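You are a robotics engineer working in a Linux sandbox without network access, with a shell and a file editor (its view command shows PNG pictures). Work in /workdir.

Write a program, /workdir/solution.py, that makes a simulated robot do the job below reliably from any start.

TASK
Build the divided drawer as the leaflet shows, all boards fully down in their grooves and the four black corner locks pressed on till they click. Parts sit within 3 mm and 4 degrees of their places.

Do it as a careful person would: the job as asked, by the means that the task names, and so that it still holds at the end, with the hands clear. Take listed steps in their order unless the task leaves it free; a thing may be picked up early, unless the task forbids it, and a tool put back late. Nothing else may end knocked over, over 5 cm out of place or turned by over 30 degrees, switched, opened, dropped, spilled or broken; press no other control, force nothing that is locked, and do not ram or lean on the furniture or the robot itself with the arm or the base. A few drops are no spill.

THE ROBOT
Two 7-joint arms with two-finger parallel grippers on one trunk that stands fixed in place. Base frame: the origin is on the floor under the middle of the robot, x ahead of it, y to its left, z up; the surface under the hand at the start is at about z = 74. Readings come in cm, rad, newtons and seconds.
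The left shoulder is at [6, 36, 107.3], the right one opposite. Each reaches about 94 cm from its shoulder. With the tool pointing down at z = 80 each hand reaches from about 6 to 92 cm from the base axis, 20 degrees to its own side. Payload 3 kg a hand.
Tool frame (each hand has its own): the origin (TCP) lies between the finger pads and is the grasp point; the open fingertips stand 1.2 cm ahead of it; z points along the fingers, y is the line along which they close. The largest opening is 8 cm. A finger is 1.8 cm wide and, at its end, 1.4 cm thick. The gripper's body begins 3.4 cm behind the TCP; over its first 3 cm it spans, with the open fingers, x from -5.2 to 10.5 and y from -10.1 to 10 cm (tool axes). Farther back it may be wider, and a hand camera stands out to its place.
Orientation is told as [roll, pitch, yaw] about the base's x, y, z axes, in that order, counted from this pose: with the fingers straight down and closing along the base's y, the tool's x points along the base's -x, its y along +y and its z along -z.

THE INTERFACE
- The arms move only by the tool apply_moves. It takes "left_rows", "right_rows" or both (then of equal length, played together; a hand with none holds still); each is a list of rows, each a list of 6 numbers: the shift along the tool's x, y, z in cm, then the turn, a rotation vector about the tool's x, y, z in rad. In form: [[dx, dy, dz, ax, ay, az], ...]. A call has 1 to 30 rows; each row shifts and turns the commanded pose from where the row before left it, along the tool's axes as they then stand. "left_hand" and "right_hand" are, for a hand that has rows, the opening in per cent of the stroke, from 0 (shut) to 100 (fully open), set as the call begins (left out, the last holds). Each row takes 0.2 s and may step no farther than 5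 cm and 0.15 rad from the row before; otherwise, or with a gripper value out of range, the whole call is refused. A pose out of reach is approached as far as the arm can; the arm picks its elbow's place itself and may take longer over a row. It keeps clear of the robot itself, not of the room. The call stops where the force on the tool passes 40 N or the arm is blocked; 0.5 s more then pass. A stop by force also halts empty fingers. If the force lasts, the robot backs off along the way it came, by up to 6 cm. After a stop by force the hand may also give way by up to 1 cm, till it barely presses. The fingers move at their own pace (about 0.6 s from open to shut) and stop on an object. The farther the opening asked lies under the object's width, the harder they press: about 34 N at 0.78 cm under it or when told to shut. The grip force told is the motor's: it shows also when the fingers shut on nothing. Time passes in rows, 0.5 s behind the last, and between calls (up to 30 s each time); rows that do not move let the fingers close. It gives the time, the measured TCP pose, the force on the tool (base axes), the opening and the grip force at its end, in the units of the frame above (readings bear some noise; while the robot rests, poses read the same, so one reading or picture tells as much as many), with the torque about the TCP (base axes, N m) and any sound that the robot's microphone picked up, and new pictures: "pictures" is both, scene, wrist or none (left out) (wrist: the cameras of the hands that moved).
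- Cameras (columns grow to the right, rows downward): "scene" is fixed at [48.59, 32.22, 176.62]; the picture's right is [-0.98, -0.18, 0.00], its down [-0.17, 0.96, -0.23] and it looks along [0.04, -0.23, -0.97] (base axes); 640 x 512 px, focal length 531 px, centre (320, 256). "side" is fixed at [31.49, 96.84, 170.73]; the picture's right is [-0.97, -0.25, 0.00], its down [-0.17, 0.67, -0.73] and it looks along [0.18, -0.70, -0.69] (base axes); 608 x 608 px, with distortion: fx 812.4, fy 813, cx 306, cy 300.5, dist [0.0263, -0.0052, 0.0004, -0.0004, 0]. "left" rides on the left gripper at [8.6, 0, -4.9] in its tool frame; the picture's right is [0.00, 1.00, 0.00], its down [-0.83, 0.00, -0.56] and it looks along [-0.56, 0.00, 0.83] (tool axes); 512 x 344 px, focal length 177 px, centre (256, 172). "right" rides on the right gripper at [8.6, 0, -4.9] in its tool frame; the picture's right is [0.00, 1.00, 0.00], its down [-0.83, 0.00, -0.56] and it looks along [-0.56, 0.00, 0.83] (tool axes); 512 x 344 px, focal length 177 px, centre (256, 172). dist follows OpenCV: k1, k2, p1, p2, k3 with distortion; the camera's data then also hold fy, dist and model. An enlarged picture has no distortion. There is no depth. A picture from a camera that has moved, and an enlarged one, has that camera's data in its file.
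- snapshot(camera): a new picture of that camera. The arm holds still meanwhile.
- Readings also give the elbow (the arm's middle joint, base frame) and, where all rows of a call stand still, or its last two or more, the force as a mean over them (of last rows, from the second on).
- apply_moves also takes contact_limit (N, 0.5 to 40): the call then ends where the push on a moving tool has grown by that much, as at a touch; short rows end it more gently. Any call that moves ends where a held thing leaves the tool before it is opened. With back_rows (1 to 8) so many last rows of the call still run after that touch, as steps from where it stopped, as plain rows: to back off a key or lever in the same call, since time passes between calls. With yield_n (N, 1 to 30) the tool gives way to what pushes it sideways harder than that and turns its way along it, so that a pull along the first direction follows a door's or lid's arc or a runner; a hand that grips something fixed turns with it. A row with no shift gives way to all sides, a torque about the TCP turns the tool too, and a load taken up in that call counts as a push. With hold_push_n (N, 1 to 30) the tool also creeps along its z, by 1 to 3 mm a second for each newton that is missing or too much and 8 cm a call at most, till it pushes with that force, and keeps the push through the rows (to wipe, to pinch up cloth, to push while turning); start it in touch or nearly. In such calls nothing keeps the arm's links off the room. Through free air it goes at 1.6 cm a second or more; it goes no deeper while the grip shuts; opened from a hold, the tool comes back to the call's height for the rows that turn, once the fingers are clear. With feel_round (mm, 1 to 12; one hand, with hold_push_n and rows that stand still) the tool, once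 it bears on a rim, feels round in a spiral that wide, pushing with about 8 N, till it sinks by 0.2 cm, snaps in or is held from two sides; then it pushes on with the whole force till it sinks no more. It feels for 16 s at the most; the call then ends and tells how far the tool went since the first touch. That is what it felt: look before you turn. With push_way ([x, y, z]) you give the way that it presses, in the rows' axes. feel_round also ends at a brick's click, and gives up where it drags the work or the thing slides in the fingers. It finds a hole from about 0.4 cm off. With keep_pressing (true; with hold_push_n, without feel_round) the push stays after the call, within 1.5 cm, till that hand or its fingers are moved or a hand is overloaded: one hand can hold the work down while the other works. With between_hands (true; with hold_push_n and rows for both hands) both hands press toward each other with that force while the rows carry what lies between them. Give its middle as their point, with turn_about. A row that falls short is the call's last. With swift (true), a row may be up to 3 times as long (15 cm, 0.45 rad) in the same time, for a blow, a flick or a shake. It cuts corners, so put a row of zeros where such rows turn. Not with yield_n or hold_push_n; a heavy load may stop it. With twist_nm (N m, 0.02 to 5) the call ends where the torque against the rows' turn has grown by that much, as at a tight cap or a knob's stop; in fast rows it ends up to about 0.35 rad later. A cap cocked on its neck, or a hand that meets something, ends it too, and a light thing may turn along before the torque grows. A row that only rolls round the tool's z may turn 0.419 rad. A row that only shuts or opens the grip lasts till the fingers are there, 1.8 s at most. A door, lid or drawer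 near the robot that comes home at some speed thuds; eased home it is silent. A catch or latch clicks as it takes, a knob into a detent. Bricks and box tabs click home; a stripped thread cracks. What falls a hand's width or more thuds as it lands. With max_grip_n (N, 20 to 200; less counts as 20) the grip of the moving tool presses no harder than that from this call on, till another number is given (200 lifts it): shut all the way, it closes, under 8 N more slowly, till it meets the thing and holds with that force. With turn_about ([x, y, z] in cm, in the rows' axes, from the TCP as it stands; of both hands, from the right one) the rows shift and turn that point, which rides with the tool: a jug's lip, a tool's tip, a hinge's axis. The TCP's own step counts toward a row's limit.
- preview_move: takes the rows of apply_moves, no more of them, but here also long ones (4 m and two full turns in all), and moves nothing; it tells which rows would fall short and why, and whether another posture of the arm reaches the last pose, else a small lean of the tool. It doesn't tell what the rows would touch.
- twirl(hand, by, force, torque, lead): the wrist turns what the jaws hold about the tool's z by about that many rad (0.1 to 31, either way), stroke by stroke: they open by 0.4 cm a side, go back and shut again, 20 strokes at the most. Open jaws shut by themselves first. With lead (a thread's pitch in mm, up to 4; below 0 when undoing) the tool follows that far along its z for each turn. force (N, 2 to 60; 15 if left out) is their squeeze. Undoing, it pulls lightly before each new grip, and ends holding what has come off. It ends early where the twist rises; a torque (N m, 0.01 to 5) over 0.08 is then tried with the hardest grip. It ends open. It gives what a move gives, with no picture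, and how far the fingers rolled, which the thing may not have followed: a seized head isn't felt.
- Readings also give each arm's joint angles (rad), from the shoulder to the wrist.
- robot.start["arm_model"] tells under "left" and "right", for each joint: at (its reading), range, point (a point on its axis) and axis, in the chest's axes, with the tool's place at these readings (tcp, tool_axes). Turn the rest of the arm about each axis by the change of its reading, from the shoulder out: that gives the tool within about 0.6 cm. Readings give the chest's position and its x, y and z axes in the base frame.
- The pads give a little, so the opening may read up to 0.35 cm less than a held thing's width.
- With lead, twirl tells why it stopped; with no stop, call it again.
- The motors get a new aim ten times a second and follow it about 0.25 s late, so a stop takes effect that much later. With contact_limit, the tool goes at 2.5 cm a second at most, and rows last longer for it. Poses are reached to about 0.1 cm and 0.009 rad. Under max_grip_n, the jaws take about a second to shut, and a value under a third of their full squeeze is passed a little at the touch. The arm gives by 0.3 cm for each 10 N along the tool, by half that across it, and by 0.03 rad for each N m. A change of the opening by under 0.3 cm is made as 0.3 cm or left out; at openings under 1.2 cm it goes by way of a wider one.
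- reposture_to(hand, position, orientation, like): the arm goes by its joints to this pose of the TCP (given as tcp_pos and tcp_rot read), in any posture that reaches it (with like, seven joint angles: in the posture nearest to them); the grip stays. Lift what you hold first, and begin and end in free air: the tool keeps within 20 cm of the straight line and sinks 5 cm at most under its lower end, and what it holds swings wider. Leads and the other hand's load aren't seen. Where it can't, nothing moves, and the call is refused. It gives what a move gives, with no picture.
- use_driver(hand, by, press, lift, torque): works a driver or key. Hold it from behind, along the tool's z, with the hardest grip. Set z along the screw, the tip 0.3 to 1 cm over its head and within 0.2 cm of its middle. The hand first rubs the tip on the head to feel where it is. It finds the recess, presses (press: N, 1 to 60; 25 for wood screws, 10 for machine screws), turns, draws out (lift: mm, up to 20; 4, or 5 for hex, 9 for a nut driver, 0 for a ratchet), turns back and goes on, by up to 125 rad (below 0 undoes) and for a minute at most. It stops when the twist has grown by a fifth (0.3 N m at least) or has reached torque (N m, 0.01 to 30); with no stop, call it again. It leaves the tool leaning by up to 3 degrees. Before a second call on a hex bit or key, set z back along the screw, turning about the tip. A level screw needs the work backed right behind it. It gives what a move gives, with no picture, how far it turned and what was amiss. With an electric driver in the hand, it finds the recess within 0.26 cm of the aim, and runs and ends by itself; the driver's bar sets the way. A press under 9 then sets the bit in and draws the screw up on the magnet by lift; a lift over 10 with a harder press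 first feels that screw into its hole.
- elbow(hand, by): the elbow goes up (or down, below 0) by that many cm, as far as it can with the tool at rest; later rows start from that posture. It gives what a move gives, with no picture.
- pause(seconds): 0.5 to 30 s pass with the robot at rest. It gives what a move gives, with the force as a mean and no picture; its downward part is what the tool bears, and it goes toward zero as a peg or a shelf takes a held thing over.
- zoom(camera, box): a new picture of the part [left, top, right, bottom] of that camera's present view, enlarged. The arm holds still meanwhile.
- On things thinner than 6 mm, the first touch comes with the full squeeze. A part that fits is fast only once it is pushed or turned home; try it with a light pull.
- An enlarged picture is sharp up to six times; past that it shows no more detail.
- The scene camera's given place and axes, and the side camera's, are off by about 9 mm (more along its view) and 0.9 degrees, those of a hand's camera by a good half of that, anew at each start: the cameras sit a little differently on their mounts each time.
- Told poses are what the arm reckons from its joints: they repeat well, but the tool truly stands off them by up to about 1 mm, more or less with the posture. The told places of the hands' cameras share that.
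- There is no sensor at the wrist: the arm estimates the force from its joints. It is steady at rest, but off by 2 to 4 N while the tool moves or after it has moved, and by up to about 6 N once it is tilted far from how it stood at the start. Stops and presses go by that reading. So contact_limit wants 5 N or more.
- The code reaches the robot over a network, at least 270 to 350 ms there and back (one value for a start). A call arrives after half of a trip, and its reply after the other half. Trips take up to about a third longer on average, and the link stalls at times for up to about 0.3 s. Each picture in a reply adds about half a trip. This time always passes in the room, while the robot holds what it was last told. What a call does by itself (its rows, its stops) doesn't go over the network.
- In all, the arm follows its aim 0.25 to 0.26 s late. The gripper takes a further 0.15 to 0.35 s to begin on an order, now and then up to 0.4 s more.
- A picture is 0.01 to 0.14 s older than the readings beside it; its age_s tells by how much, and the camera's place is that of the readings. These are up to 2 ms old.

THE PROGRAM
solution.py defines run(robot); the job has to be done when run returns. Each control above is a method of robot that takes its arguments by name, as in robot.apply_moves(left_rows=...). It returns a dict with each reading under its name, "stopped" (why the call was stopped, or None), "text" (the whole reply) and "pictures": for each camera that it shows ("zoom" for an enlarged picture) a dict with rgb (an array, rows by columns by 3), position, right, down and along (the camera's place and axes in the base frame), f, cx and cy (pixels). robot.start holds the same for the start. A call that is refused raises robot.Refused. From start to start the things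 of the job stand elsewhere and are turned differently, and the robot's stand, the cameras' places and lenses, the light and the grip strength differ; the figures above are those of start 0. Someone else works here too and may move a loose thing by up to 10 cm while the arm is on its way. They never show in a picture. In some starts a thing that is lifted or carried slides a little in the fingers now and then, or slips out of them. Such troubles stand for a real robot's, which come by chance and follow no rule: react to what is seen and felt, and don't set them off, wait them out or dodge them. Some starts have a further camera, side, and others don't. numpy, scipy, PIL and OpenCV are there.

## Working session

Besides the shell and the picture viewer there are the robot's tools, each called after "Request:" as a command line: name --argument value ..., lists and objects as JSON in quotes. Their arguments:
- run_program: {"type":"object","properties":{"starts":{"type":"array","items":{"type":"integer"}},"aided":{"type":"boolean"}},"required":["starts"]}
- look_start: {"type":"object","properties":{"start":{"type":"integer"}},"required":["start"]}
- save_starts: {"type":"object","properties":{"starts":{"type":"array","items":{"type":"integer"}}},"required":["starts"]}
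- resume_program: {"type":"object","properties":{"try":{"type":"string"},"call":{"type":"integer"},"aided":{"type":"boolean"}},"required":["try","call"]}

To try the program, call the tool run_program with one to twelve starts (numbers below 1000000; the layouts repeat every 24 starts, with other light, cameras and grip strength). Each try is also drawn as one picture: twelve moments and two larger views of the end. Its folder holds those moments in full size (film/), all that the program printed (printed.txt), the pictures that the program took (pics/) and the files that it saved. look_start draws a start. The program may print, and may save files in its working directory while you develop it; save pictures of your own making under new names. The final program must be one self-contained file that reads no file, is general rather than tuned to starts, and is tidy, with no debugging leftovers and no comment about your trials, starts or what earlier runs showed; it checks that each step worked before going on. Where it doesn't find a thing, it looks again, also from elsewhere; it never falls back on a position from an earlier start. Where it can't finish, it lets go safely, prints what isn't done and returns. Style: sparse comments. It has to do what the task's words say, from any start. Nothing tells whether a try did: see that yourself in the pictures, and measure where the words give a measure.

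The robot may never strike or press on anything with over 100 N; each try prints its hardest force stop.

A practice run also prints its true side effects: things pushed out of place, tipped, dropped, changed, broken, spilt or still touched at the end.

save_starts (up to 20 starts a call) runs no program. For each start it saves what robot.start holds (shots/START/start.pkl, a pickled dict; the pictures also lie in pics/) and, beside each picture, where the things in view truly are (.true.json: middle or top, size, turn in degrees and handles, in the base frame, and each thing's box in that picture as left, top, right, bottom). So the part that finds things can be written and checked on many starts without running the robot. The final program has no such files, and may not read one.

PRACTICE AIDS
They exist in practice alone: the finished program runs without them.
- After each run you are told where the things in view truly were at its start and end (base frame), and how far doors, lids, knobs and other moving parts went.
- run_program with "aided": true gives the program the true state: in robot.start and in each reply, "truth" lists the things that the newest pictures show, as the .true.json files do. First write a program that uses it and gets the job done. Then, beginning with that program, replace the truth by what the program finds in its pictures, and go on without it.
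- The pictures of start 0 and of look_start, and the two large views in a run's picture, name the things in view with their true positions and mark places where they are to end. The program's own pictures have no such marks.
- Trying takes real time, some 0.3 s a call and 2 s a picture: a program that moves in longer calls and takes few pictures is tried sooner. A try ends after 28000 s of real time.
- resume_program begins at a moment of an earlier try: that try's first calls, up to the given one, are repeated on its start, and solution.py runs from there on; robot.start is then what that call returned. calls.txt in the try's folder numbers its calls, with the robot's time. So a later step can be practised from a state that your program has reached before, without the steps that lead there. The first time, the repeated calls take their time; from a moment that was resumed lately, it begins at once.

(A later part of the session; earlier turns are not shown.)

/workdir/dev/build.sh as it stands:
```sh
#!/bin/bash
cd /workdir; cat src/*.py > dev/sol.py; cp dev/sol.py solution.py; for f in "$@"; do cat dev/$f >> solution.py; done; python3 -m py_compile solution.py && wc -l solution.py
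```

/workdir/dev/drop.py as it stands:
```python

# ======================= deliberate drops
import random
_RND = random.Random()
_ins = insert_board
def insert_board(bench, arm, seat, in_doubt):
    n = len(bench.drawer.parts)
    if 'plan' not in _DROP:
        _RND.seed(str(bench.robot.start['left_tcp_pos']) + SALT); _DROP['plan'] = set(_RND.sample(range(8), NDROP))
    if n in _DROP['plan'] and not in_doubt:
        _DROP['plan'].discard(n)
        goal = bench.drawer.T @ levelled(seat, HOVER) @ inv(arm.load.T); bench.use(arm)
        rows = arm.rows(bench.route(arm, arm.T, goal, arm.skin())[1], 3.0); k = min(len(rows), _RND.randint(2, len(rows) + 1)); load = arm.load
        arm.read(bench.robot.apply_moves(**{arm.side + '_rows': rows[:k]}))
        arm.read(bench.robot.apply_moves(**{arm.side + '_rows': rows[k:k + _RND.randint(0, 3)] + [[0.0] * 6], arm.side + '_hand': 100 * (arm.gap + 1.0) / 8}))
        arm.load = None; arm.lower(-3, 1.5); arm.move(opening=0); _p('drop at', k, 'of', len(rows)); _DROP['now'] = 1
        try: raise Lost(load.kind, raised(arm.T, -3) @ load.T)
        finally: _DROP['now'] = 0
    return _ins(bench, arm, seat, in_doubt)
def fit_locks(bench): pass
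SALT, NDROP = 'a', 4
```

```bash
cd /workdir; cat src/g_fallen.py
```

```text
# ---------------------------------------------------------------- finding a board that fell

class Fallen(Body):
    """A board that lies or leans somewhere; if it is still in its slot, with its holder and its place there."""

    def __init__(self, kind, T, holder=None, slot=None):
        super().__init__(kind.whole, T)
        self.kind, self.holder, self.slot = kind, holder, slot


class Clue:
    """A view, set against the known bodies: which of their edges it shows, and which straight edges besides."""

    ANGLES, REACH = 360, 700

    def __init__(self, view, known, screens, centre, radius):
        self.view, self.eye = view, view.T[:3, 3]
        marks = [m for m in (Marks(view, b, [o for o in known if o is not b], 2.5) for b in known) if len(m)]
        uv, self.normals = (np.concatenate([np.full((1, 2), -9.0)] + [m.place()[k] for m in marks]) for k in (0, 1))
        self.tree = cKDTree(uv)
        self.points = np.concatenate([np.zeros((0, 3))] + [apply(m.body.T, m.points) for m in marks])
        self.support = np.concatenate([np.zeros(0)] + [m.support() for m in marks])

        pixels, (slant, weight) = view.ridges()[:, :2], view.ridges()[:, 2:].T
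        spots = view.onto(pixels, centre[2])
        keep = ((np.linalg.norm(spots - centre, axis=1) < radius) & view.bare(spots, screens)
                & ~self.explains(pixels, np.c_[np.cos(slant), np.sin(slant)]))
        self.rest = view.only(keep)

        bins = (np.rint(slant[keep] * self.ANGLES / np.pi).astype(int)[:, None] + np.arange(-14, 15)) % self.ANGLES
        u, v = (pixels[keep] - (view.cx, view.cy)).T[..., None]
        offsets = np.rint(u * np.cos(bins * np.pi / self.ANGLES) + v * np.sin(bins * np.pi / self.ANGLES)).astype(int)
        length = weight[keep] * view.project(spots[keep])[1][:, 2] / view.f / np.maximum(abs(np.cos(slant)), abs(np.sin(slant)))[keep]
        self.lines = np.zeros((self.ANGLES, 2 * self.REACH), np.float32)
        np.add.at(self.lines, (bins, offsets + self.REACH), length[:, None])
        self.lines = ndimage.correlate1d(self.lines, [0.7, 1, 0.7])
        self.blurred = ndimage.maximum_filter(self.lines, 3)

    def explains(self, uv, normals):
        distance, nearest = self.tree.query(uv)
        return (distance < 2.2) & (abs((normals * self.normals[nearest]).sum(1)) > 0.96)

    def planes(self, count):
        """The normals of the planes through the eye and the longest straight edges."""
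        peaks = np.argwhere((self.lines >= ndimage.maximum_filter(self.lines, (9, 5))) & (self.lines > 3))
        angle, offset = peaks[np.argsort(-self.lines[tuple(peaks.T)])[:count]].T
        angle = angle * np.pi / self.ANGLES
        return unit(np.c_[np.cos(angle), np.sin(angle), (self.REACH - offset) / self.view.f]) @ self.view.T[:3, :3].T

    def length_on(self, points, directions):
        """How many cm of unexplained edge lie on each line."""
        n = np.cross(points - self.eye, directions) @ self.view.T[:3, :3]
        bins = np.rint(np.arctan2(n[..., 1], n[..., 0]) * self.ANGLES / np.pi).astype(int)
        offset = -self.view.f * n[..., 2] / np.hypot(n[..., 0], n[..., 1]) * (1 - 2 * (bins // self.ANGLES % 2))
        return self.blurred[bins % self.ANGLES, np.clip(np.rint(offset).astype(int) + self.REACH, 0, 2 * self.REACH - 1)]

    def evidence(self, body, known):
        """How much better the picture is explained with the body than without it."""
        m, gain = Marks(self.view, body, known), 0.0
        if len(m):
            gain = ((m.support() - 0.35) * ~self.explains(*m.place()[:2])).sum()
        return gain - (self.support - 0.35)[hidden(self.points, self.eye, [body])].sum() / 2


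def distinct(scores, places, gap, count):
    """The indices of the best scores whose places (sets of points) lie apart."""
    chosen, scores = [], np.array(scores, float)
    while len(chosen) < count and len(scores) and scores.max() > 0:
        chosen.append(scores.argmax())
        scores[np.linalg.norm(places - places[chosen[-1]], axis=-1).max(-1) < gap] = 0
    return chosen


def long_edges(clues, kind, centre, along, radius):
    """Lines in space on which several views show an edge, as points near the centre and directions."""
    points, directions = [], []
    for a, b in itertools.combinations(clues, 2):
        first, second = (n.reshape(-1, 3) for n in np.broadcast_arrays(a.planes(30)[:, None], b.planes(30)[None]))
        d = np.cross(first, second)
        first, second, d = (x[np.linalg.norm(d, axis=1) > 0.17] for x in (first, second, d))
        p = np.linalg.solve(np.stack([first, second, d], 1), np.c_[first @ a.eye, second @ b.eye, d @ centre][..., None])[..., 0]
        points.append(p)
        directions.append(unit(d) * np.where(d @ along < 0, -1, 1)[:, None])
    p, d = np.concatenate(points), np.concatenate(directions)
    near = (np.linalg.norm(p - centre, axis=1) < radius) & (abs(p[:, 2] - TABLE - 6) < 6.5) & (abs(d[:, 2]) < 0.7)
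    scores = near * sum(np.minimum(clue.length_on(p, d), kind.length) for clue in clues)
    best = distinct(scores, np.stack([p - 10 * d, p + 10 * d], 1), 0.3, 60)
    return p[best], d[best]


def sections(clues, kind, points, directions):
    """Poses of a board that has one of the lines for an edge and further edges where the views show some."""
    angles = np.arange(120) * np.pi / 60
    line, angle, side = (x.ravel() for x in np.meshgrid(np.arange(len(points)), angles, (-1, 1)))
    x = directions[line]
    level = unit(np.cross(UP, x))
    y = level * np.cos(angle)[:, None] + np.cross(x, level) * np.sin(angle)[:, None]
    z = np.cross(x, y)
    middle = points[line] + y * side[:, None] * kind.thickness / 2 + z * kind.height / 2
    scores = np.zeros(len(x))
    for clue, j, k in itertools.product(clues, (-1, 1), (-1, 1)):
        edge = middle + y * j * kind.thickness / 2 + z * k * kind.height / 2
        sight = unit(clue.eye - edge)
        faces = np.c_[j * (sight * y).sum(1) * kind.height, k * (sight * z).sum(1) * kind.thickness]
        clear = np.where(faces.min(1) < 0, faces.max(1) > 0, np.minimum(1, faces.min(1) / 0.4))
        scores += clear * (edge[:, 2] > TABLE - 0.4) * (np.minimum(clue.length_on(edge, x), kind.length) - 4)
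    scores *= middle[:, 2] - (abs(y[:, 2]) * kind.thickness + abs(z[:, 2]) * kind.height) / 2 > TABLE - 0.6
    upper = z * np.where(z @ (0.3, 0.2, 1) < 0, -1, 1)[:, None] * kind.height / 2
    best = distinct(scores, np.stack([middle + s * 10 * x + t * upper for s in (-1, 1) for t in (-1, 1)], 1), 0.7, 24)
    return [pose(np.c_[x[i], y[i], z[i]], middle[i] - z[i] * kind.height / 2) for i in best]


def fallen_pose(views, kind, known, screens, last, guesses, radius):
    """The likeliest pose of a board near where it was last, and the evidence for it in each view."""
    centre = last[:3, 3] * (1, 1, 0) + UP * (TABLE + 3)
    clues = [Clue(view, known, screens, centre, radius + kind.length / 2) for view in views]
    flat = pose(turn([np.pi / 2, 0, 0]))
    lying, rests = kind.whole.at(flat), [clue.rest for clue in clues]
    for T in sections(clues, kind, *long_edges(clues, kind, centre, last[:3, 0], radius)):
        for frame in (T, T @ rolled(np.pi, kind.height / 2)):
            guesses = guesses + [search(rests, lying, [frame @ inv(flat)], (span(radius, 0.25), [0], [0]), 0.25)[0] @ flat]
    best = (-np.inf, last)
    for guess in guesses:
        if clearance(apply(guess, kind.whole.skin()), known) > -0.7:
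            body = Body(kind.whole, guess, [0.5, 0.3, 0.3, 0.1, 0.03, 0.03])
            fit(views, [body], known)
            room = clearance(apply(body.T, kind.whole.skin()), known + [Body(TRUNK, np.eye(4))])
            score = np.mean([clue.evidence(body, known) for clue in clues])
            score -= 40 * max(0, abs(room) - 0.2) + 2 * np.linalg.norm(untwist(inv(last) @ body.T)[3:])
            DEBUG.append((score, room, body.T, guess))
            best = max(best, (score, body.T), key=lambda b: b[0])
    return best


def knocked(views, holder, part, others):
    """The pose of a board that leans in its slot, or None if it stands upright."""
    kind, slot = part
    found = []
    for lean in span(0.3, 0.1):
        body = Body(kind.shape, holder.T @ slot @ rolled(lean, 0.7), [0.3, 0.05, 0.03, 0.03, 0.003, 0.01])
        score = fit(views, [body], others + [Body(holder.without(part), holder.T)])
        leans = abs(body.T[2, 1]) > 0.06
        found.append((score - 0.12 * leans, body.T if leans else None))
    score, T = max(found, key=lambda f: f[0])
    return T if score > 0.3 else None


def views_about(bench, arm, T):
    """Pictures of the place under a board's pose, from both of its sides and from above."""
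    place = levelled(T, TABLE + 3)
    area = apply(place, list(itertools.product((-17, 0, 17), (-8, 0, 8), [0])))
    bench.ready(arm)
    for eye in apply(place, [(4, -17, 20), (-4, -6, 25), (4, 6, 25), (-4, 17, 20)]):
        goal = bench.viewpoint(arm, eye, area)
        if goal is not None:
            bench.travel(arm, goal)
            yield arm.look()


def review(bench, views, centre):
    """Sees where the stands near a place are now, and which of their boards were knocked."""
    for board in list(bench.fallen):
        if board.holder and np.linalg.norm((board.T[:3, 3] - centre)[:2]) < 22:
            bench.fallen.remove(board)
            board.holder.add(board.kind, board.slot)
    for stand in bench.stands():
        if np.linalg.norm((stand.T[:3, 3] - centre)[:2]) < 30:
            score, T = home_in(views, stand.shape, stand.T, bench.stands(stand) + bench.fallen, within=0.6)
            if score < 0.55:
                score, T = max([(score + 0.05, T)] + locate(views[1:3], stand.shape, stand.T, (11, 11), 0.5, bench.stands(stand), count=2),
                               key=lambda f: f[0])
            if score > 0.3:
                stand.T = T
    for holder in bench.holders:
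        for part in holder.parts:
            if np.linalg.norm(((holder.T @ part[1])[:3, 3] - centre)[:2]) < 24:
                T = knocked(views, holder, part, bench.stands(holder) + bench.fallen)
                if T is not None:
                    holder.remove(part)
                    bench.fallen.append(Fallen(part[0], T, holder, part[1]))


def seek_board(bench, kind, last, seats):
    """Finds a board that got lost. Returns its pose."""
    for arm in bench.arms:
        if not arm.parked:
            arm.lower(-5, 2.0)
    views, score, T = [], -np.inf, last
    for radius, arm in zip((12, 16, 24), sorted(bench.arms, key=lambda a: a.parked) + [None]):
        if arm is None:
            views.append(zoom(bench.robot, bench.clear_scene(), last[:3, 3] + [(-30, -30, 0), (30, 30, 0), (30, -30, 0), (-30, 30, 0)], 3))
        else:
            views += views_about(bench, arm, last)
        if len(views) < 3:
            continue
        review(bench, views, last[:3, 3])
        slots = [h.T @ planar(0, y, SHELF, end) for h, (row, _, _) in zip(bench.holders, HOLDERS) for k, y in row if k is kind for end in (0, np.pi)]
        guesses = [G for G in slots + [bench.drawer.T @ seat for seat in seats] if apart(raised(G, 4), last, board_ends(kind)) < 12]
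        score, T = fallen_pose(views, kind, bench.stands() + bench.fallen, bench.leaflets, last, guesses, radius)
        if score > 22:
            break
    if score < 5:
        raise Trouble(f"the {kind.name} isn't to be seen")
    return T


# ---------------------------------------------------------------- taking up a board that fell

def any_holds(kind):
    """Holds that don't lead straight to the seat, from any of a board's four sides, as (cost, side, pose)."""
    for side, end, offset, tilt in itertools.product(range(4), (0, np.pi), np.arange(0, kind.length / 2 - 0.8, 1.5), (0, -0.25, 0.25, 0.5)):
        surface = (kind.height + (kind.thickness if side % 2 else kind.height)) / 2
        for rank, reach in enumerate((1.6, 1.0, 0.48) if side % 2 else (2.7, 1.8, 1.1)):
            cost = (9 + 6 * (side == 2) + 0.25 * abs(offset - 6) + 0.4 * kind.thickness * max(0, offset - 6) + 2 * abs(tilt)
                    + rank * (0.3 + kind.thickness))
            yield cost, side, rolled(side * np.pi / 2, kind.height / 2) @ board_hold(end, offset, surface + 1.2 - reach, tilt)


def onward_holds(bench, arm, kind, seats):
    """All holds for this arm, with what it costs to go on from them."""
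    direct = [(cost + min(seating(bench, arm, kind, bench.drawer.T @ seat @ hold) for seat in seats), 0, hold)
              for cost, hold in board_holds(kind)]
    return [h for h in direct if np.isfinite(h[0])] + list(any_holds(kind))


class Rescue:
    """A way to take up a fallen board. With some lean, the tool comes down more upright than the board."""

    def __init__(self, arm, board, cost, side, hold, lean):
        kind = board.kind
        self.arm, self.board, self.opening = arm, board, None
        self.width = kind.height if side % 2 else kind.thickness
        self.enter = pose(turn([lean, 0, 0]) @ hold[:3, :3], hold[:3, 3]) @ planar(0, 0, side % 2 * abs(np.sin(lean)) * kind.height / 2)
        self.leave = self.enter if side % 2 else rolled(lean, kind.height * side / 2) @ hold
        self.hold = self.enter if side % 2 else hold
        self.way_out = UP if side % 2 else (board.T @ self.leave @ inv(hold))[:3, 2] * (1 - side)
        T = board.T @ self.enter
        self.cost = np.inf
        if T[2, 2] < -0.6:
            self.cost = (cost + (3 + 5 * (side % 2)) * abs(lean) + 5 * (1 + T[2, 2]) + 0.5 * arm.parked + 3 * bool(board.holder)
                         + arm.strain(T, T @ planar(0, 0, -6), raised(T, 8)))

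    def weigh_room(self, bench):
        rest, T = bench.things(self.board), self.board.T @ self.enter
        near = rest + [self.board, Body(TRUNK, np.eye(4))]
        beside, self.opening = max((round(min(0.3, clearance(apply(T, fingers(self.width + room).skin()), near)), 2), self.width + room)
                                   for room in (0.8, 1.3, 1.8))
        if beside > 0.03:
            beside = min(beside, clearance(apply(T @ planar(0, 0, -1.5), fingers(self.opening).skin()), near))
        above = 0 if beside <= 0.03 else min(self.arm.room(P, PALM.skin(), rest) for P in (T, self.board.T @ self.leave))
        self.cost += 10 * max(0, 0.3 - beside) + 8 * max(0, 0.6 - above) if above > 0.15 else np.inf


def easiest_rescue(bench, boards, holds, limit=np.inf):
    return cheapest(bench, (Rescue(arm, board, cost, side, hold, lean) for arm in bench.arms for cost, side, hold in holds[arm]
                            for board in boards if cost < limit and board.T[2] @ hold[:, 2] < -0.3
                            for lean in (0, -0.3, 0.3, -0.55, 0.55)), limit)


class Drag:
    """A way to bring a board to another pose with the shut fingertips pressed on it."""

    def __init__(self, arm, board, goal, spot, yaw, cost):
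        self.arm, self.board = arm, board
        self.start = tool_pose(spot + 1.2 * UP, yaw)
        self.end = tool_pose(apply(goal @ inv(board.T), spot) + 1.2 * UP, yaw)
        self.cost = cost + 0.5 * arm.parked + arm.strain(self.start, self.end, raised(self.start, 8))

    def weigh_room(self, bench):
        rest = bench.things(self.board)
        beside = min(clearance(apply(T, fingers(0).skin()), rest) for T in (self.start, self.end))
        above = 0 if beside < 0.15 else min(self.arm.room(T, PALM.skin(), rest) for T in (self.start, self.end))
        self.cost += 2 * max(0, 0.6 - beside) + 4 * max(0, 0.6 - above) if above > 0.15 else np.inf


def drags(bench, board):
    """Poses to which a board can be dragged, each with the ways to do it."""
    kind, (along, normal, upward) = board.kind, board.T[:3, :3].T
    across, flat = unit(np.cross(UP, along)), abs(normal[2]) > 0.85
    top = apply(board.T, (0, np.sign(normal[2]) * kind.thickness / 2, kind.height * (0.5 if flat else upward[2] > 0)))
    goals = [(shifted(board.T, along * by), span(9, 3), 0.15 * abs(by)) for by in (-3.5, 3.5, -6, 6, -9, 9)]
    if flat:
        goals += [(shifted(board.T, across * by), (-1, 0, 1), 0.15 * abs(by)) for by in (-1.5, 1.5, -3, 3)]
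    else:
        goals.append((board.T @ rolled(-np.arctan(normal[2] / upward[2]), kind.height * (upward[2] < 0)), span(4, 2), 0))
    for goal, places, cost in goals:
        halfway = shifted(goal, (board.T - goal)[:3, 3] / 2)
        if min(clearance(apply(raised(T, 0.15), kind.whole.skin()), bench.things(board)) for T in (halfway, goal)) > -0.2:
            yield goal, [Drag(arm, board, goal, top + along * x + across * y, heading(board.T) + k * np.pi / 2, cost + 0.05 * abs(x) + abs(y))
                         for arm in bench.arms for x in places for y in (0, -0.6, 0.6) for k in range(4)]


def easiest_drag(bench, boards, holds, limit):
    """The drag after which a board is easiest to take up, if both together cost less than the limit."""
    best = None
    for board in boards:
        here = board.T
        for goal, ways in list(drags(bench, board)):
            drag = cheapest(bench, ways, limit)
            board.T = goal
            rescue = drag and easiest_rescue(bench, [board], holds, limit - drag.cost)
            board.T = here
            if rescue:
                best, limit = drag, drag.cost + rescue.cost
    return best


def drag_board(bench, drag):
    arm, board = drag.arm, drag.board
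    bench.ready(arm)
    bench.travel(arm, raised(drag.start, 3), 0)
    arm.align(raised(drag.start, 3), np.eye(4), 0, (0.15, 0.15))
    arm.lower(3.5, 0.4, guard=6)
    if arm.T[2, 3] < drag.start[2, 3] + 0.4:
        arm.move(shifted(arm.T, (drag.end - drag.start)[:3, 3]), step=0.3, hold_push_n=8)
    arm.shunned.append(drag.start)
    bench.fallen.remove(board)
    raise Lost(board.kind, board.T)


def take_fallen(bench, rescue):
    arm, board, kind = rescue.arm, rescue.board, rescue.board.kind
    for hand in sorted(bench.arms, key=lambda a: a is arm):
        if not hand.lens.quality:
            bench.ready(hand)
    bench.travel(arm, board.T @ rescue.enter @ planar(0, 0, -6), rescue.opening)
    bench.fallen.remove(board)
    seen = Body(kind.whole, board.T, [0.2, 0.1, 0.1, 0.02, 0.005, 0.005])
    if fit([arm.look()], [seen], bench.things()) < 0.35 * arm.lens.quality:
        raise Lost(kind, board.T)
    grasp = seen.T @ rescue.enter
    arm.move(grasp @ planar(0, 0, -2.5), step=1.5)
    arm.align(grasp @ planar(0, 0, -2.5), np.eye(4), 8, (0.15, 0.15))
    if arm.move(grasp @ planar(0, 0, 0.2), step=0.4, guard=7):
        arm.move(arm.T @ planar(0, 0, -0.08))
    if apart(arm.T, grasp, (0, 0, 0)) < 0.6:
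        hold = inv(seen.T) @ arm.T
        if rescue.leave is not rescue.enter:
            arm.move(arm.T @ inv(rescue.enter) @ rescue.leave, step=0.5, guard=12)
        arm.move(opening=0)
        if -0.45 < arm.gap - rescue.width < 0.6:
            arm.load = Load(kind, inv(pose(rescue.hold[:3, :3], hold[:3, 3])), arm.T)
            arm.move(shifted(arm.T, 3 * rescue.way_out), step=0.6, guard=25)
            return
        arm.release(rescue.opening)
    arm.shunned.append(grasp)
    arm.move(arm.T @ planar(0, 0, -4), step=1.5)
    raise Lost(kind, board.T)


class Handover:
    """A board's pose in the air, and the hold by which the other hand takes it there."""

    def __init__(self, cost, giver, taker, T, hold, width):
        self.giver, self.taker, self.T, self.hold, self.opening = giver, taker, T, hold, min(width + 3, Arm.STROKE)
        self.give, self.take = T @ inv(giver.load.T), T @ hold
        self.width, self.cost = width, np.inf
        spread = giver.sign * (self.give - self.take)[1] @ (0, 0, -Arm.WRIST_BACK, 1)
        if self.take[2, 2] < -0.6 and spread > 8:
            self.cost = cost + taker.strain(self.take, self.take @ planar(0, 0, -8)) + 0.1 * max(0, 30 - spread)

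    def weigh_room(self, bench):
        tall = self.giver.bodies(self.give) + bench.leaflets
        room = self.taker.room(self.take, self.taker.skin(self.opening), tall)
        room = min(room, self.giver.room(self.give, self.giver.skin(), bench.leaflets))
        self.cost += 2 * max(0, 3.5 - room) if room > 1.5 else np.inf


def easiest_handover(bench, giver, taker, seats):
    kind, given, places = giver.load.kind, inv(giver.load.T), []
    holds = [(cost, side, hold) for cost, side, hold in onward_holds(bench, taker, kind, seats)
             if side != 2 and abs(hold[0, 3] - given[0, 3]) > 7
             and clearance(apply(hold, taker.skin(kind.thickness + 3)), [Body(PALM, given)]) > 1.5]
    holds = sorted(holds, key=lambda h: h[0] + 5 * (h[1] % 2 == 1) + 0.6 * max(0, 14 - abs(h[2][0, 3] - given[0, 3])))
    holds = [h for side in (0, 1, 3) for h in [h for h in holds if h[1] == side][:6 if side else 30]]
    for x, y, yaw, roll in itertools.product((0, -9), span(42, 14), np.arange(12) * np.pi / 6, np.arange(8) * np.pi / 4):
        middle = apply(bench.drawer.level(), (x, y, bench.cruise() - TABLE + 6.5 - kind.height / 2))
        T = planar(*middle, yaw) @ rolled(roll, kind.height / 2)
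        if (T @ given)[2, 2] < -0.6:
            places.append((giver.strain(T @ given, T @ given @ planar(0, 0, -8)) + 0.05 * abs(y) + 0.15 * abs(x), T))
    return cheapest(bench, (Handover(first + second + 5 * (side % 2), giver, taker, T, hold, kind.height if side % 2 else kind.thickness)
                            for first, T in places if np.isfinite(first) for second, side, hold in holds))


def hand_over(bench, plan):
    """Passes the board to the other hand, if it sits in the fingers as known."""
    giver, taker, load = plan.giver, plan.taker, plan.giver.load
    bench.travel(giver, plan.give)
    bench.wake(taker)
    ready = plan.take @ planar(0, 0, -6)
    way = bench.route(taker, taker.T, ready @ planar(0, 0, -4), taker.skin(plan.opening))[1]
    if not taker.reaches(*way, plan.take) or taker.move(*way, ready, opening=plan.opening):
        taker.shunned.append(plan.take)
        return
    views, found = [taker.look()], []
    frames = [giver.T @ twist([0, 0, 0, 0, angle, 0]) @ load.T for angle in span(0.6, 0.02)]
    for guess in [giver.T @ load.T] + search(views, load.kind.whole, frames, ([0], [0], [0]), 0.3, 2):
        body = Body(load.kind.whole, guess, [0.3, 0.2, 0.2, 0.06, 0.03, 0.03])
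        found.append((fit(views, [body], giver.bodies(giver.T)) - 0.02 * apart(guess, plan.T, board_ends(load.kind)), body.T))
    score, T = max(found, key=lambda f: f[0])
    if score > 0.4 * taker.lens.quality:
        load.T = inv(giver.T) @ T
    take = giver.T @ load.T @ plan.hold
    if apart(take, plan.take, (0, 0, 0)) > 2:
        return
    stopped = taker.move(take @ planar(0, 0, -3), take, step=0.6, guard=8)
    if not stopped:
        taker.move(opening=0)
    giver.move()
    if stopped or not -0.45 < taker.gap - plan.width < 0.6:
        taker.release(plan.opening)
        taker.move(ready, step=1.5)
        taker.shunned.append(plan.take)
        return
    taker.load = Load(load.kind, inv(plan.hold), taker.T)
    giver.release(min(giver.gap + 2.5, Arm.STROKE))
    giver.move(giver.T @ planar(0, 0, -10), step=2.0)


def fetch_fallen(bench, kind, seats):
    """Takes up a fallen board and passes it on till a hand can seat it. Returns that hand."""
    boards = [board for board in bench.fallen if board.kind is kind]
    holds = {arm: onward_holds(bench, arm, kind, seats) for arm in bench.arms}
    rescue = easiest_rescue(bench, boards, holds)
    if rescue is None or rescue.cost > 16:
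        drag = easiest_drag(bench, boards, holds, min(28, rescue.cost - 2) if rescue else 28)
        if drag is not None:
            drag_board(bench, drag)
    if rescue is None:
        raise Trouble(f"no hand can take up the fallen {kind.name}")
    take_fallen(bench, rescue)
    for _ in range(6):
        giver, taker = sorted(bench.arms, key=lambda arm: arm.load is None)
        hold = inv(giver.load.T)
        if (any(apart(hold, usual, np.eye(3) * 3) < 0.75 for _, usual in board_holds(kind))
                and any(np.isfinite(seating(bench, giver, kind, bench.drawer.T @ seat @ hold)) for seat in seats)):
            return giver
        plan = easiest_handover(bench, giver, taker, seats)
        if plan is None:
            break
        hand_over(bench, plan)
    raise Trouble(f"the fallen {kind.name} can't be turned upright")


def build(bench, kind, seat):
    drawer, seats = bench.drawer, [seat, seat @ planar(0, 0, 0, np.pi)][:1 + kind.reversible]
    lost = None
    for _ in range(12):
        try:
            if lost is not None:
                T, lost = seek_board(bench, kind, lost, seats), None
                if any(is_down(kind, inv(drawer.T @ place) @ T) for place in seats):
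                    return drawer.add(kind, seat)
                bench.fallen.append(Fallen(kind, T))
            fallen = any(board.kind is kind for board in bench.fallen)
            arm = (fetch_fallen if fallen else fetch_board)(bench, kind, seats)
            if arm is not None:
                place = min(seats, key=lambda T: seating(bench, arm, kind, drawer.T @ T @ inv(arm.load.T)))
                insert_board(bench, arm, place, fallen)
                inspect_board(bench, arm, kind, place)
                return drawer.add(kind, seat)
        except Lost as loss:
            lost = loss.T
        except Stuck:
            for arm in bench.arms:
                if arm.load:
                    lost = put_back(bench, arm)
    raise Trouble(f"the {kind.name} doesn't get fully down")


DEBUG = []
```

```bash
cd /workdir; cat src/h_locks.py; cat dev/sum.sh
```

```text
# ---------------------------------------------------------------- locks

LOCK_OPENING, EASY_FETCH, SURE = 3.8, 14, 0.46
LOCK_TILTS = (-0.2, 0.0, 0.2, 0.35, 0.45, 0.55, 0.6, 0.65, 0.72, 0.8)


def table_like(colour):
    """Tells for colours, given as shares of the table's, whether they may be the table in light or shade."""
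    bright = colour.mean(-1)
    return (np.ptp(colour, axis=-1) < 0.22 * bright + 0.03) & (bright > 0.3) & (bright < 1.45)


def dark_spots(bench, view):
    """Places on the table that may be locks, the likeliest first."""
    centre, axis = bench.drawer.T[:2, 3], span(55, 0.25)
    grid = np.stack(np.meshgrid(centre[0] + axis, centre[1] + axis, [TABLE + 0.65], indexing="ij"), -1)[:, :, 0]
    colour = view.sample(view.project(grid)[0], view.rgb) / bench.table(view)
    bright, bare = colour.mean(-1), view.bare(grid, bench.stands() + bench.leaflets)
    plain = table_like(colour) & bare
    dx, dy = np.meshgrid(span(2.75, 0.25), span(2.75, 0.25))
    radius, sector = np.hypot(dx, dy), np.arctan2(dy, dx) // (np.pi / 4) % 8

    def mean(values, where):
        return cv2.filter2D(np.float32(values), -1, np.float32(where / where.sum()))

    core, ring = (radius > 0.4) & (radius < 1.0), (radius > 1.7) & (radius < 2.7)
    beside = [(mean(bright * bare, ring & (sector == k)) + 0.1) / (mean(bare, ring & (sector == k)) + 0.1) for k in range(8)]
    darkness = 1 - mean(bright, core) / np.maximum(np.sort(beside, axis=0)[1], 0.05)
    score = darkness * (mean(plain, ring) / (mean(bare, ring) + 0.1)) ** 2
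    score *= (mean(bare, core) > 0.4) & (mean(np.ptp(colour, axis=-1), core) < 0.15) & (grid[..., 0] > 20)
    score /= 1 + (np.linalg.norm(grid[..., :2] - centre, axis=-1) / 55) ** 4
    peaks = (score >= ndimage.maximum_filter(score, 11)) & (score > 0.08)
    return grid[peaks][np.argsort(-score[peaks])] - 0.65 * UP


def fit_lock(bench, views, place, within):
    """Fits a lock that stands near a place. Returns how sure that is, and the lock."""
    view, others = views[-1], bench.stands() + bench.leaflets
    T = search([view], LOCK.shape, [planar(*place)], (span(within, 0.15), span(within, 0.15), [0]), 0.15)[0]
    lock = Body(LOCK.shape, T, [0.5, 0.5, 0.02, 0.002, 0.002, 0.002])
    score = fit(views, [lock], others, reach=(0.3, 0.2, 0.15, 0.1))
    lock.sigma = None
    circle = np.array([(np.cos(a), np.sin(a), 0) for a in np.arange(24) * np.pi / 12])
    inside, outside = (apply(lock.T, circle * radius + 0.65 * UP) for radius in (0.8, 2.2))
    inside, outside = inside[view.bare(inside, others)], outside[view.bare(outside, others)]
    if min(len(inside), len(outside)) < 6:
        return 0.0, lock
    inside, outside = (view.sample(view.project(p)[0], view.rgb) + 1.0 for p in (inside, outside))
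    colour = np.percentile(inside, 40, axis=0) / np.percentile(outside, 70, axis=0)
    return score * (colour.mean() < 0.72) * (np.ptp(colour) < 0.25), lock


def views_round_drawer(bench):
    yield bench.clear_scene()
    for y, x in itertools.product((-26, 0, 26), (16, -14)):
        place = apply(bench.drawer.T, (x, y, 0))
        for arm in bench.nearest_arms(place):
            bench.ready(arm)
            view = bench.overlook(arm, place[None], 36)
            if view is not None:
                yield view
                break


def find_locks(bench, wanted):
    """Finds the locks that still lie about. Returns the pictures that were taken."""
    found, pictures = [], []
    for view in views_round_drawer(bench):
        pictures.append(view)
        spots = [p for p in dark_spots(bench, view) if np.linalg.norm(view.T[:3, 3] - p) < 0.35 * view.f]
        for spot in spots[:12 if view.camera == "scene" else 6]:
            if all(np.linalg.norm(spot - lock.T[:3, 3]) > 1.8 for score, lock in found if score > SURE):
                score, lock = fit_lock(bench, [zoom(bench.robot, view, spot + 0.65 * UP, 5.0)], spot, 1.0)
                score -= 0.12 * sum(np.linalg.norm(lock.T[:3, 3] - miss) < 1.5 for miss in bench.misses)
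                same = [f for f in found if apart(lock.T, f[1].T, (0, 0, 0)) < 2]
                found = [f for f in found if f not in same] + [max(same + [(score, lock)], key=lambda f: f[0])]
                bench.locks = [lock for score, lock in found if score > SURE]
                if len(bench.locks) == wanted:
                    return pictures
    if not bench.locks:
        score, lock = max(found, key=lambda f: f[0], default=(0, None))
        if score < 0.15:
            raise Trouble("a lock isn't to be seen")
        bench.locks = [lock]
    return pictures


def clutter(bench, pictures, centre):
    """Points low over the table round a place that no picture shows to be free."""
    points = np.array(list(itertools.product(centre[0] + span(15, 1), centre[1] + span(15, 1), TABLE + np.array([1.0, 3.0, 5.0]))))
    free, seen = np.zeros((2, len(points)), bool)
    for view in pictures:
        known = view.bare(points, bench.things())
        colour = view.sample(view.project(points)[0], cv2.blur(view.rgb, (3, 3))) / bench.table(view)
        free |= known & (np.ptp(colour, axis=1) < 0.3 * colour.mean(1) + 0.05)
        seen |= known
    return points[seen & ~free]


def lock_hold(yaw, tilt):
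    """The tool in a lock's frame, with the fingertips just clear of what the lock stands on."""
    T = tool_pose((0, 0, 0.75), yaw, tilt)
    return shifted(T, -T[:3, 2] * (1.2 * np.cos(tilt) + 0.9 * abs(np.sin(tilt)) - 0.58) / np.cos(tilt))


def easiest_hold(bench, arm, place, tilt, lock=None, litter=(), sight=None):
    """The best way for a hand to stand at a lock's place at this tilt, as (cost, tool pose)."""
    options = []
    for yaw in np.arange(60) * np.pi / 30:
        T = planar(*place) @ lock_hold(yaw, tilt)
        cost = arm.strain(T, raised(T, 6)) + 0.1 * abs(arm.roll(T)[1])
        options.append((cost + (0 if sight is None else 2 - 2 * arm.sees(raised(T, 1.5), sight)), T))
    best, hand = (np.inf, None), fingers(LOCK_OPENING)
    for cost, T in sorted(options, key=lambda option: option[0]):
        if cost >= best[0]:
            break
        room = arm.room(T, PALM.skin(), bench.things(lock))
        room = min(room, 0.3 + clearance(apply(T, hand.skin()), bench.things(lock if sight is None else bench.drawer)))
        cost += 3 * max(0, 1.2 - room) + 15 * max(0, 0.5 - room) if room > 0.05 else np.inf
        if len(litter):
            cost += 2 * max(0, 1.5 - clearance(litter, [Body(PALM + hand, T)]))
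        if cost < best[0]:
            best = cost, T
    return best


def free_spots(bench, pictures):
    """Bare places of the table near the drawer."""
    spots = []
    for x, y in itertools.product(span(20, 2), span(22, 2)):
        patch = apply(bench.drawer.T, [(x + dx, y + dy, 0.05) for dx in span(2.5, 1.25) for dy in span(2.5, 1.25)])
        if clearance(patch + UP * 0.3, bench.things()) > 0.3 and any(
                table_like(view.sample(view.project(patch)[0], view.rgb) / bench.table(view)).all()
                and view.bare(patch, bench.things()).all() for view in pictures):
            spots.append(np.r_[patch[:, :2].mean(0), TABLE])
    return spots


def stud_hold(bench, arm, stud, tilt):
    sight = apply(bench.drawer.T, [(x, y, RIM) for x in span(11, 2.75) for y in span(14, 3.5) if np.hypot(x - stud[0], y - stud[1]) < 16])
    return easiest_hold(bench, arm, apply(bench.drawer.T, (*stud, RIM)), tilt, sight=sight)


class Fetch:
    """A way to bring a lock to a stud. With no stud it is set down, to be taken up in another way."""

    def __init__(self, cost, arm, lock, grasp, put, stud=None):
        self.cost, self.arm, self.lock, self.grasp, self.put, self.stud = cost, arm, lock, grasp, put, stud


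def easiest_fetch(bench, pictures, studs):
    """The best way to get on with the stud that is hardest to reach, or None."""
    ways = list(itertools.product(bench.arms, LOCK_TILTS))
    litter = {lock: clutter(bench, pictures, lock.T[:3, 3]) for lock in bench.locks}
    grasps = {(way, lock): easiest_hold(bench, way[0], lock.T[:3, 3], way[1], lock, litter[lock])
              for way in ways for lock in bench.locks}
    puts = {(way, stud): stud_hold(bench, way[0], stud, way[1]) for way in ways for stud in studs}
    effort = {(arm, tilt): 2 * abs(tilt - 0.2) + 0.5 * arm.parked + (not arm.lens.quality) for arm, tilt in ways}

    def relays(stud):
        second = min(ways, key=lambda way: puts[way, stud][0] + effort[way])
        spots = sorted(free_spots(bench, pictures), key=lambda p: max(np.linalg.norm(a.shoulder - p) for a in bench.arms))
        for spot in spots[:6]:
            onward = puts[second, stud][0] + easiest_hold(bench, second[0], spot, second[1])[0]
            for first in ways:
                lock = min(bench.locks, key=lambda other: grasps[first, other][0])
                cost, grasp = grasps[first, lock]
                if np.isfinite(cost + onward):
                    down, put = easiest_hold(bench, first[0], spot, first[1], lock)
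                    yield Fetch(cost + down + onward + effort[first] + 3, first[0], lock, grasp, put)

    for stud in sorted(studs, key=lambda s: -min(puts[way, s][0] for way in ways)):
        direct = (Fetch(grasps[way, lock][0] + puts[way, stud][0] + effort[way], way[0], lock, grasps[way, lock][1],
                        puts[way, stud][1], stud) for way in ways for lock in bench.locks)
        best = min(direct, key=lambda fetch: fetch.cost)
        if best.cost > EASY_FETCH:
            best = min([best, *relays(stud)], key=lambda fetch: fetch.cost)
        if np.isfinite(best.cost):
            return best
    return None


def take_lock(bench, arm, lock, grasp):
    """Picks a lock up, if it still lies where it was seen."""
    bench.ready(arm)
    rim, screens = apply(lock.T, LOCK.shape.edges[:16, 0]), bench.stands() + bench.leaflets
    above, found = raised(grasp, 6), lock
    if hidden(rim, (above @ arm.eye.T)[:3, 3], screens).any():
        above = bench.lookout(arm, rim, 20, sum(arm.roll(grasp)), screens)
    if above is not None:
        bench.travel(arm, above, LOCK_OPENING)
        score, found = fit_lock(bench, arm.look_closely(rim, 3.0), lock.T[:3, 3], 1.2)
        if score < 0.45 * arm.lens.quality:
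            bench.misses.append(lock.T[:3, 3])
            return False
    grasp = shifted(grasp, found.T[:3, 3] - lock.T[:3, 3])
    if apart(arm.T, raised(grasp, 6), np.eye(3) * 10) > 2.5:
        bench.travel(arm, raised(grasp, 6), LOCK_OPENING)
    arm.move(raised(grasp, 2.2), step=1.5)
    arm.align(raised(grasp, 2.2), np.eye(4), 0, (0.06, 0.1))
    arm.lower(arm.T[2, 3] - grasp[2, 3], 0.4, guard=8)
    if apart(arm.T, grasp, (0, 0, 0)) < 0.35:
        held = inv(arm.T) @ planar(*found.T[:3, 3], sum(arm.roll(arm.T)))
        arm.move(opening=0)
        if abs(arm.gap - LOCK.thickness + 0.15) < 0.3:
            arm.load = Load(LOCK, shifted(held, (0, -held[1, 3], 0)), arm.T)
            bench.locks.remove(lock)
            arm.lower(-2, 1.0)
            return True
        arm.release(LOCK_OPENING)
        bench.misses.append(lock.T[:3, 3])
    arm.shunned.append(grasp)
    arm.lower(-6, 2.0)
    return False


def set_down(bench, arm, put):
    bench.travel(arm, raised(put, 2.5))
    arm.lower(3.0, 0.4, guard=7)
    bench.locks.append(Body(LOCK.shape, levelled(arm.T @ arm.load.T, TABLE)))
    arm.release(LOCK_OPENING)
    arm.lower(-6, 2.0)


def gauge_lock(load, views):
    """Measures whether the lock has slid in the fingers. Returns its pose in the tool frame."""
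    views, found = [from_tool(view) for view in views], []
    for guess in [load.T] + search(views, LOCK.shape, [load.T], (span(0.8, 0.1), [0], span(0.8, 0.1)), 0.1, 2):
        body = Body(LOCK.shape, guess, [0.05, 0.03, 0.05, 0.002, 0.05, 0.002])
        score = fit(views, [body], reach=(0.15, 0.12, 0.08, 0.06))
        found.append((score - 0.15 * apart(body.T, load.T, (0, 0, 0)), body.T[:3, 3]))
    slide = max(found, key=lambda f: f[0])[1] - load.T[:3, 3]
    return shifted(load.T, slide) if np.linalg.norm(slide) > 0.15 else load.T


def press_lock(bench, arm, stud, put):
    """Presses the held lock onto a stud. Tells whether it clicked; if not, it is still held."""
    drawer, rise = bench.drawer, STUD_TOP - RIM + 0.7
    seat = planar(*stud, RIM, heading(put @ arm.load.T) - heading(drawer.T))
    presses = 0
    for _ in range(6):
        bench.travel(arm, raised(drawer.T @ seat @ inv(arm.load.T), rise))
        views = arm.look_closely(apply(drawer.T, [(*stud, RIM + 1)]), 2.0)
        arm.load.T = gauge_lock(arm.load, views)
        if not bench.track(arm, drawer, views):
            continue
        goal = drawer.level() @ seat @ inv(arm.load.T)
        arm.align(raised(goal, rise), arm.load.T, 0, (0.05, 0.05))
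        arm.sounds = ""
        arm.lower(rise + 0.2, 0.25, guard=8)
        if arm.T[2, 3] > goal[2, 3] + 0.4:  # it rests on the stud's top
            arm.move(hold_push_n=25, feel_round=5, push_way=(-arm.T[2, :3]).tolist())
        for _ in range(10):
            if "snap" in arm.sounds or arm.T[2, 3] > goal[2, 3] + 0.4 or arm.force[2] > 35 or arm.lower(0.25, 0.15):
                break
        arm.lower(-0.03 * max(arm.force[2], 0), 0.3)
        if "snap" in arm.sounds:
            arm.release(LOCK_OPENING)
            arm.lower(-5, 1.5)
            drawer.add(LOCK, planar(*stud, RIM))
            return True
        arm.lower(arm.T[2, 3] - goal[2, 3] - rise, 0.5)
        presses += 1
        if presses == 2:
            break
    return False


def fit_locks(bench):
    studs = list(STUDS)
    for _ in range(20):
        if not bench.locks:
            pictures = find_locks(bench, len(studs))
        fetch = with_room(bench, lambda: easiest_fetch(bench, pictures, studs), EASY_FETCH)
        if fetch is None:
            raise Trouble("no hand can bring a lock to its stud")
        arm = fetch.arm
        try:
            if not take_lock(bench, arm, fetch.lock, fetch.grasp):
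                bench.locks = []
            elif fetch.stud is None:
                set_down(bench, arm, fetch.put)
            elif press_lock(bench, arm, fetch.stud, fetch.put):
                studs.remove(fetch.stud)
            else:
                set_down(bench, arm, arm.load.origin)
        except Lost:
            arm.release(LOCK_OPENING)
            bench.locks = []
        except Stuck:
            if arm.load:
                set_down(bench, arm, arm.load.origin)
        if not studs:
            return
    raise Trouble("the locks don't click onto their studs")


#!/bin/bash
# key lines of traces
for d in "$@"; do echo "== $d"; grep -E "drop at|DROPPED|LOST|STUCK|fallen_pose|truth|KNOCKED|RESCUE|taken |HANDOVER|handed|preview|INSPECT|STRAIGHTEN|  ! |pic [0-9]+ fallen|press_lock|take_lock" $d/trace.txt | grep -v "drop at" | sed -E 's/^\[([0-9]+) [0-9]+\]/\1/; s/ +/ /g; s/joints.*//' | cut -c1-190; done
```

```bash
cd /workdir; dev/build.sh hook.py drop.py; ls runs | tail -5; df -h . | tail -1
```

```text
2354 solution.py
021_start9
022_start0
022_start2
022_start5
022_start7
/dev/vda        252G  4.1G   78G   6% /
```

Request:
run_program --starts '[0,2,5,4]' --aided true

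```text
start 0: the program ran to its end; ended at 763 s after 303 calls; force stops 0; side effects: none; picture: runs/023_start0/film.png
truly, at the start (base frame, cm): drawer front middle [51.5, 36.0, 77.6], turned 180.0 degrees; drawer back middle [51.5, 30.4, 77.2], turned 180.0 degrees; long divider middle [51.5, 26.7, 76.8], turned 0.0 degrees; long divider middle [51.5, 23.3, 76.8], turned 0.0 degrees; long divider middle [51.3, -15.5, 76.8], turned 6.0 degrees; short divider middle [51.7, -19.0, 76.8], turned 6.0 degrees; short divider middle [52.0, -22.5, 76.8], turned 6.0 degrees; short divider middle [52.4, -25.9, 76.8], turned 6.0 degrees; corner lock middle [35.9, -21.5, 74.6], turned 112.0 degrees; corner lock middle [69.2, -13.1, 74.6], turned 16.0 degrees; corner lock middle [60.4, -32.3, 74.6], turned -37.0 degrees; corner lock middle [71.3, -28.9, 74.6], turned -132.0 degrees; wide board holder middle [51.5, 29.2, 74.9], turned -90.0 degrees; narrow board holder middle [51.9, -20.7, 74.9], turned -84.0 degrees; blue valve middle [63.0, -38.5, 76.7], turned -90.0 degrees; drawer base middle [53.3, 3.6, 77.4], turned -90.0 degrees
truly, at the end (base frame, cm): drawer front middle [39.4, 3.5, 77.1], turned -90.0 degrees; drawer back middle [64.3, 3.6, 77.5], turned -90.0 degrees; long divider middle [58.1, 3.5, 77.1], turned -90.0 degrees; long divider middle [46.9, 3.5, 77.1], turned -90.0 degrees; long divider middle [52.5, 3.5, 77.1], turned -90.0 degrees; short divider middle [52.5, 10.2, 77.1], turned 0.0 degrees; short divider middle [52.5, -3.1, 77.1], turned 0.0 degrees; short divider middle [52.5, 3.6, 77.1], turned 0.0 degrees; corner lock middle [35.9, -21.5, 74.6], turned 112.0 degrees; corner lock middle [69.2, -13.1, 74.6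], turned 16.0 degrees; corner lock middle [60.4, -32.3, 74.6], turned -37.0 degrees; corner lock middle [71.3, -28.9, 74.6], turned -132.0 degrees

start 2: the program ran to its end; ended at 968 s after 393 calls; force stops 2, the hardest at 46 N; side effects: none; picture: runs/023_start2/film.png
truly, at the start (base frame, cm): drawer front middle [52.5, 34.7, 77.6], turned -179.0 degrees; drawer back middle [52.5, 29.1, 77.2], turned -179.0 degrees; long divider middle [52.6, 25.4, 76.8], turned 1.0 degrees; long divider middle [52.6, 22.0, 76.8], turned 1.0 degrees; long divider middle [51.5, -15.8, 76.8], turned -2.0 degrees; short divider middle [51.4, -19.3, 76.8], turned -2.0 degrees; short divider middle [51.3, -22.8, 76.8], turned -2.0 degrees; short divider middle [51.2, -26.3, 76.8], turned -2.0 degrees; corner lock middle [34.7, -20.8, 74.6], turned -47.0 degrees; corner lock middle [73.1, -22.0, 74.6], turned 87.0 degrees; corner lock middle [71.3, -27.7, 74.6], turned -36.0 degrees; corner lock middle [67.9, -20.9, 74.6], turned -29.0 degrees; wide board holder middle [52.5, 27.9, 74.9], turned -89.0 degrees; narrow board holder middle [51.3, -21.1, 74.9], turned -92.0 degrees; drawer base middle [53.3, 3.6, 77.4], turned -90.0 degrees; blue valve middle [63.0, -38.5, 76.7], turned -90.0 degrees
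truly, at the end (base frame, cm): drawer front middle [39.4, 3.4, 77.1], turned -90.0 degrees; drawer back middle [64.3, 3.5, 77.5], turned -90.0 degrees; long divider middle [46.8, 3.4, 77.1], turned 90.0 degrees; long divider middle [52.4, 3.4, 77.1], turned 90.0 degrees; long divider middle [58.1, 3.5, 77.1], turned -90.0 degrees; short divider middle [52.4, 10.0, 77.1], turned 0.0 degrees; short divider middle [52.5, -3.2, 77.1], turned 0.0 degrees; short divider middle [52.4, 3.4, 77.1], turned 0.0 degrees; corner lock middle [34.7, -20.8, 74.6], turned -47.0 degrees; corner lock middle [73.1, -22.0, 74.6], turned 87.0 degrees; corner lock middle [71.3, -27.7, 74.6], turned -36.0 degrees; corner lock middle [67.9, -20.9, 74.6], turned -29.0 degrees
truly, parts that move: jack crank turns from 0 (shut) to 5400 (open) degrees: -0 at the start, -0 to -0 on the way, -0 at the end

start 5: the program ran to its end; ended at 848 s after 359 calls; force stops 0; side effects: none; picture: runs/023_start5/film.png
truly, at the start (base frame, cm): drawer front middle [54.7, 25.6, 77.6], turned -180.0 degrees; drawer back middle [54.8, 20.0, 77.2], turned -180.0 degrees; long divider middle [54.8, 16.3, 76.8], turned 0.0 degrees; long divider middle [54.8, 12.9, 76.8], turned 0.0 degrees; long divider middle [49.5, -25.0, 76.8], turned -1.0 degrees; short divider middle [49.4, -28.5, 76.8], turned -1.0 degrees; short divider middle [49.4, -32.0, 76.8], turned -1.0 degrees; short divider middle [49.4, -35.5, 76.8], turned -1.0 degrees; corner lock middle [35.1, -8.7, 74.6], turned 48.0 degrees; corner lock middle [69.4, -28.3, 74.6], turned 87.0 degrees; corner lock middle [34.6, -38.2, 74.6], turned 61.0 degrees; corner lock middle [37.2, -17.1, 74.6], turned -139.0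 degrees; wide board holder middle [54.8, 18.8, 74.9], turned -90.0 degrees; drawer leaflet middle [85.3, -3.4, 87.3], turned -100.0 degrees; narrow board holder middle [49.4, -30.3, 74.9], turned -91.0 degrees; drawer base middle [53.2, -6.4, 77.4], turned -90.0 degrees
truly, at the end (base frame, cm): drawer front middle [39.4, -6.4, 77.1], turned -90.0 degrees; drawer back middle [64.4, -6.3, 77.5], turned -90.0 degrees; long divider middle [58.2, -6.3, 77.1], turned 90.0 degrees; long divider middle [52.6, -6.4, 77.1], turned -90.0 degrees; long divider middle [47.0, -6.4, 77.1], turned 90.0 degrees; short divider middle [52.6, 0.3, 77.1], turned 0.0 degrees; short divider middle [52.5, -13.0, 77.1], turned 0.0 degrees; short divider middle [52.6, -6.4, 77.1], turned 0.0 degrees; corner lock middle [35.1, -8.7, 74.6], turned 48.0 degrees; corner lock middle [69.4, -28.3, 74.6], turned 87.0 degrees; corner lock middle [34.6, -38.2, 74.6], turned 61.0 degrees; corner lock middle [37.2, -17.1, 74.6], turned -139.0 degrees

start 4: the program ran to its end; ended at 529 s after 190 calls; force stops 0; side effects: none; picture: runs/023_start4/film.png
truly, at the start (base frame, cm): drawer front middle [48.1, -9.9, 77.6], turned -179.0 degrees; drawer back middle [48.2, -15.5, 77.2], turned -179.0 degrees; long divider middle [48.3, -19.2, 76.8], turned 1.0 degrees; long divider middle [48.4, -22.6, 76.8], turned 1.0 degrees; long divider middle [47.1, -61.2, 76.8], turned -4.0 degrees; short divider middle [46.9, -64.7, 76.8], turned -4.0 degrees; short divider middle [46.7, -68.2, 76.8], turned -4.0 degrees; short divider middle [46.5, -71.7, 76.8], turned -4.0 degrees; corner lock middle [31.5, -73.5, 74.6], turned -13.0 degrees; corner lock middle [64.2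, -65.7, 74.6], turned 115.0 degrees; corner lock middle [30.6, -43.9, 74.6], turned 0.0 degrees; corner lock middle [65.2, -49.1, 74.6], turned -162.0 degrees; drawer base middle [48.2, -41.4, 77.4], turned -90.0 degrees; wide board holder middle [48.2, -16.7, 74.9], turned -89.0 degrees; narrow board holder middle [46.8, -66.4, 74.9], turned -94.0 degrees
truly, at the end (base frame, cm): drawer front middle [34.4, -41.4, 77.1], turned -90.0 degrees; drawer back middle [47.4, -40.6, 78.3], turned -153.0 degrees; long divider middle [48.3, -19.2, 76.8], turned 1.0 degrees; long divider middle [48.3, -22.6, 76.8], turned 1.0 degrees; long divider middle [47.1, -61.2, 76.8], turned -4.0 degrees; short divider middle [46.9, -64.7, 76.8], turned -4.0 degrees; short divider middle [46.7, -68.2, 76.8], turned -4.0 degrees; short divider middle [46.5, -71.7, 76.8], turned -4.0 degrees; corner lock middle [31.5, -73.5, 74.6], turned -13.0 degrees; corner lock middle [64.2, -65.7, 74.6], turned 115.0 degrees; corner lock middle [30.6, -43.9, 74.6], turned 0.0 degrees; corner lock middle [65.2, -49.1, 74.6], turned -162.0 degrees
Not done: the fallen back can't be turned upright. Parts not fitted: {'back': 1, 'long divider': 3, 'short divider': 3, 'corner lock': 4}
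```

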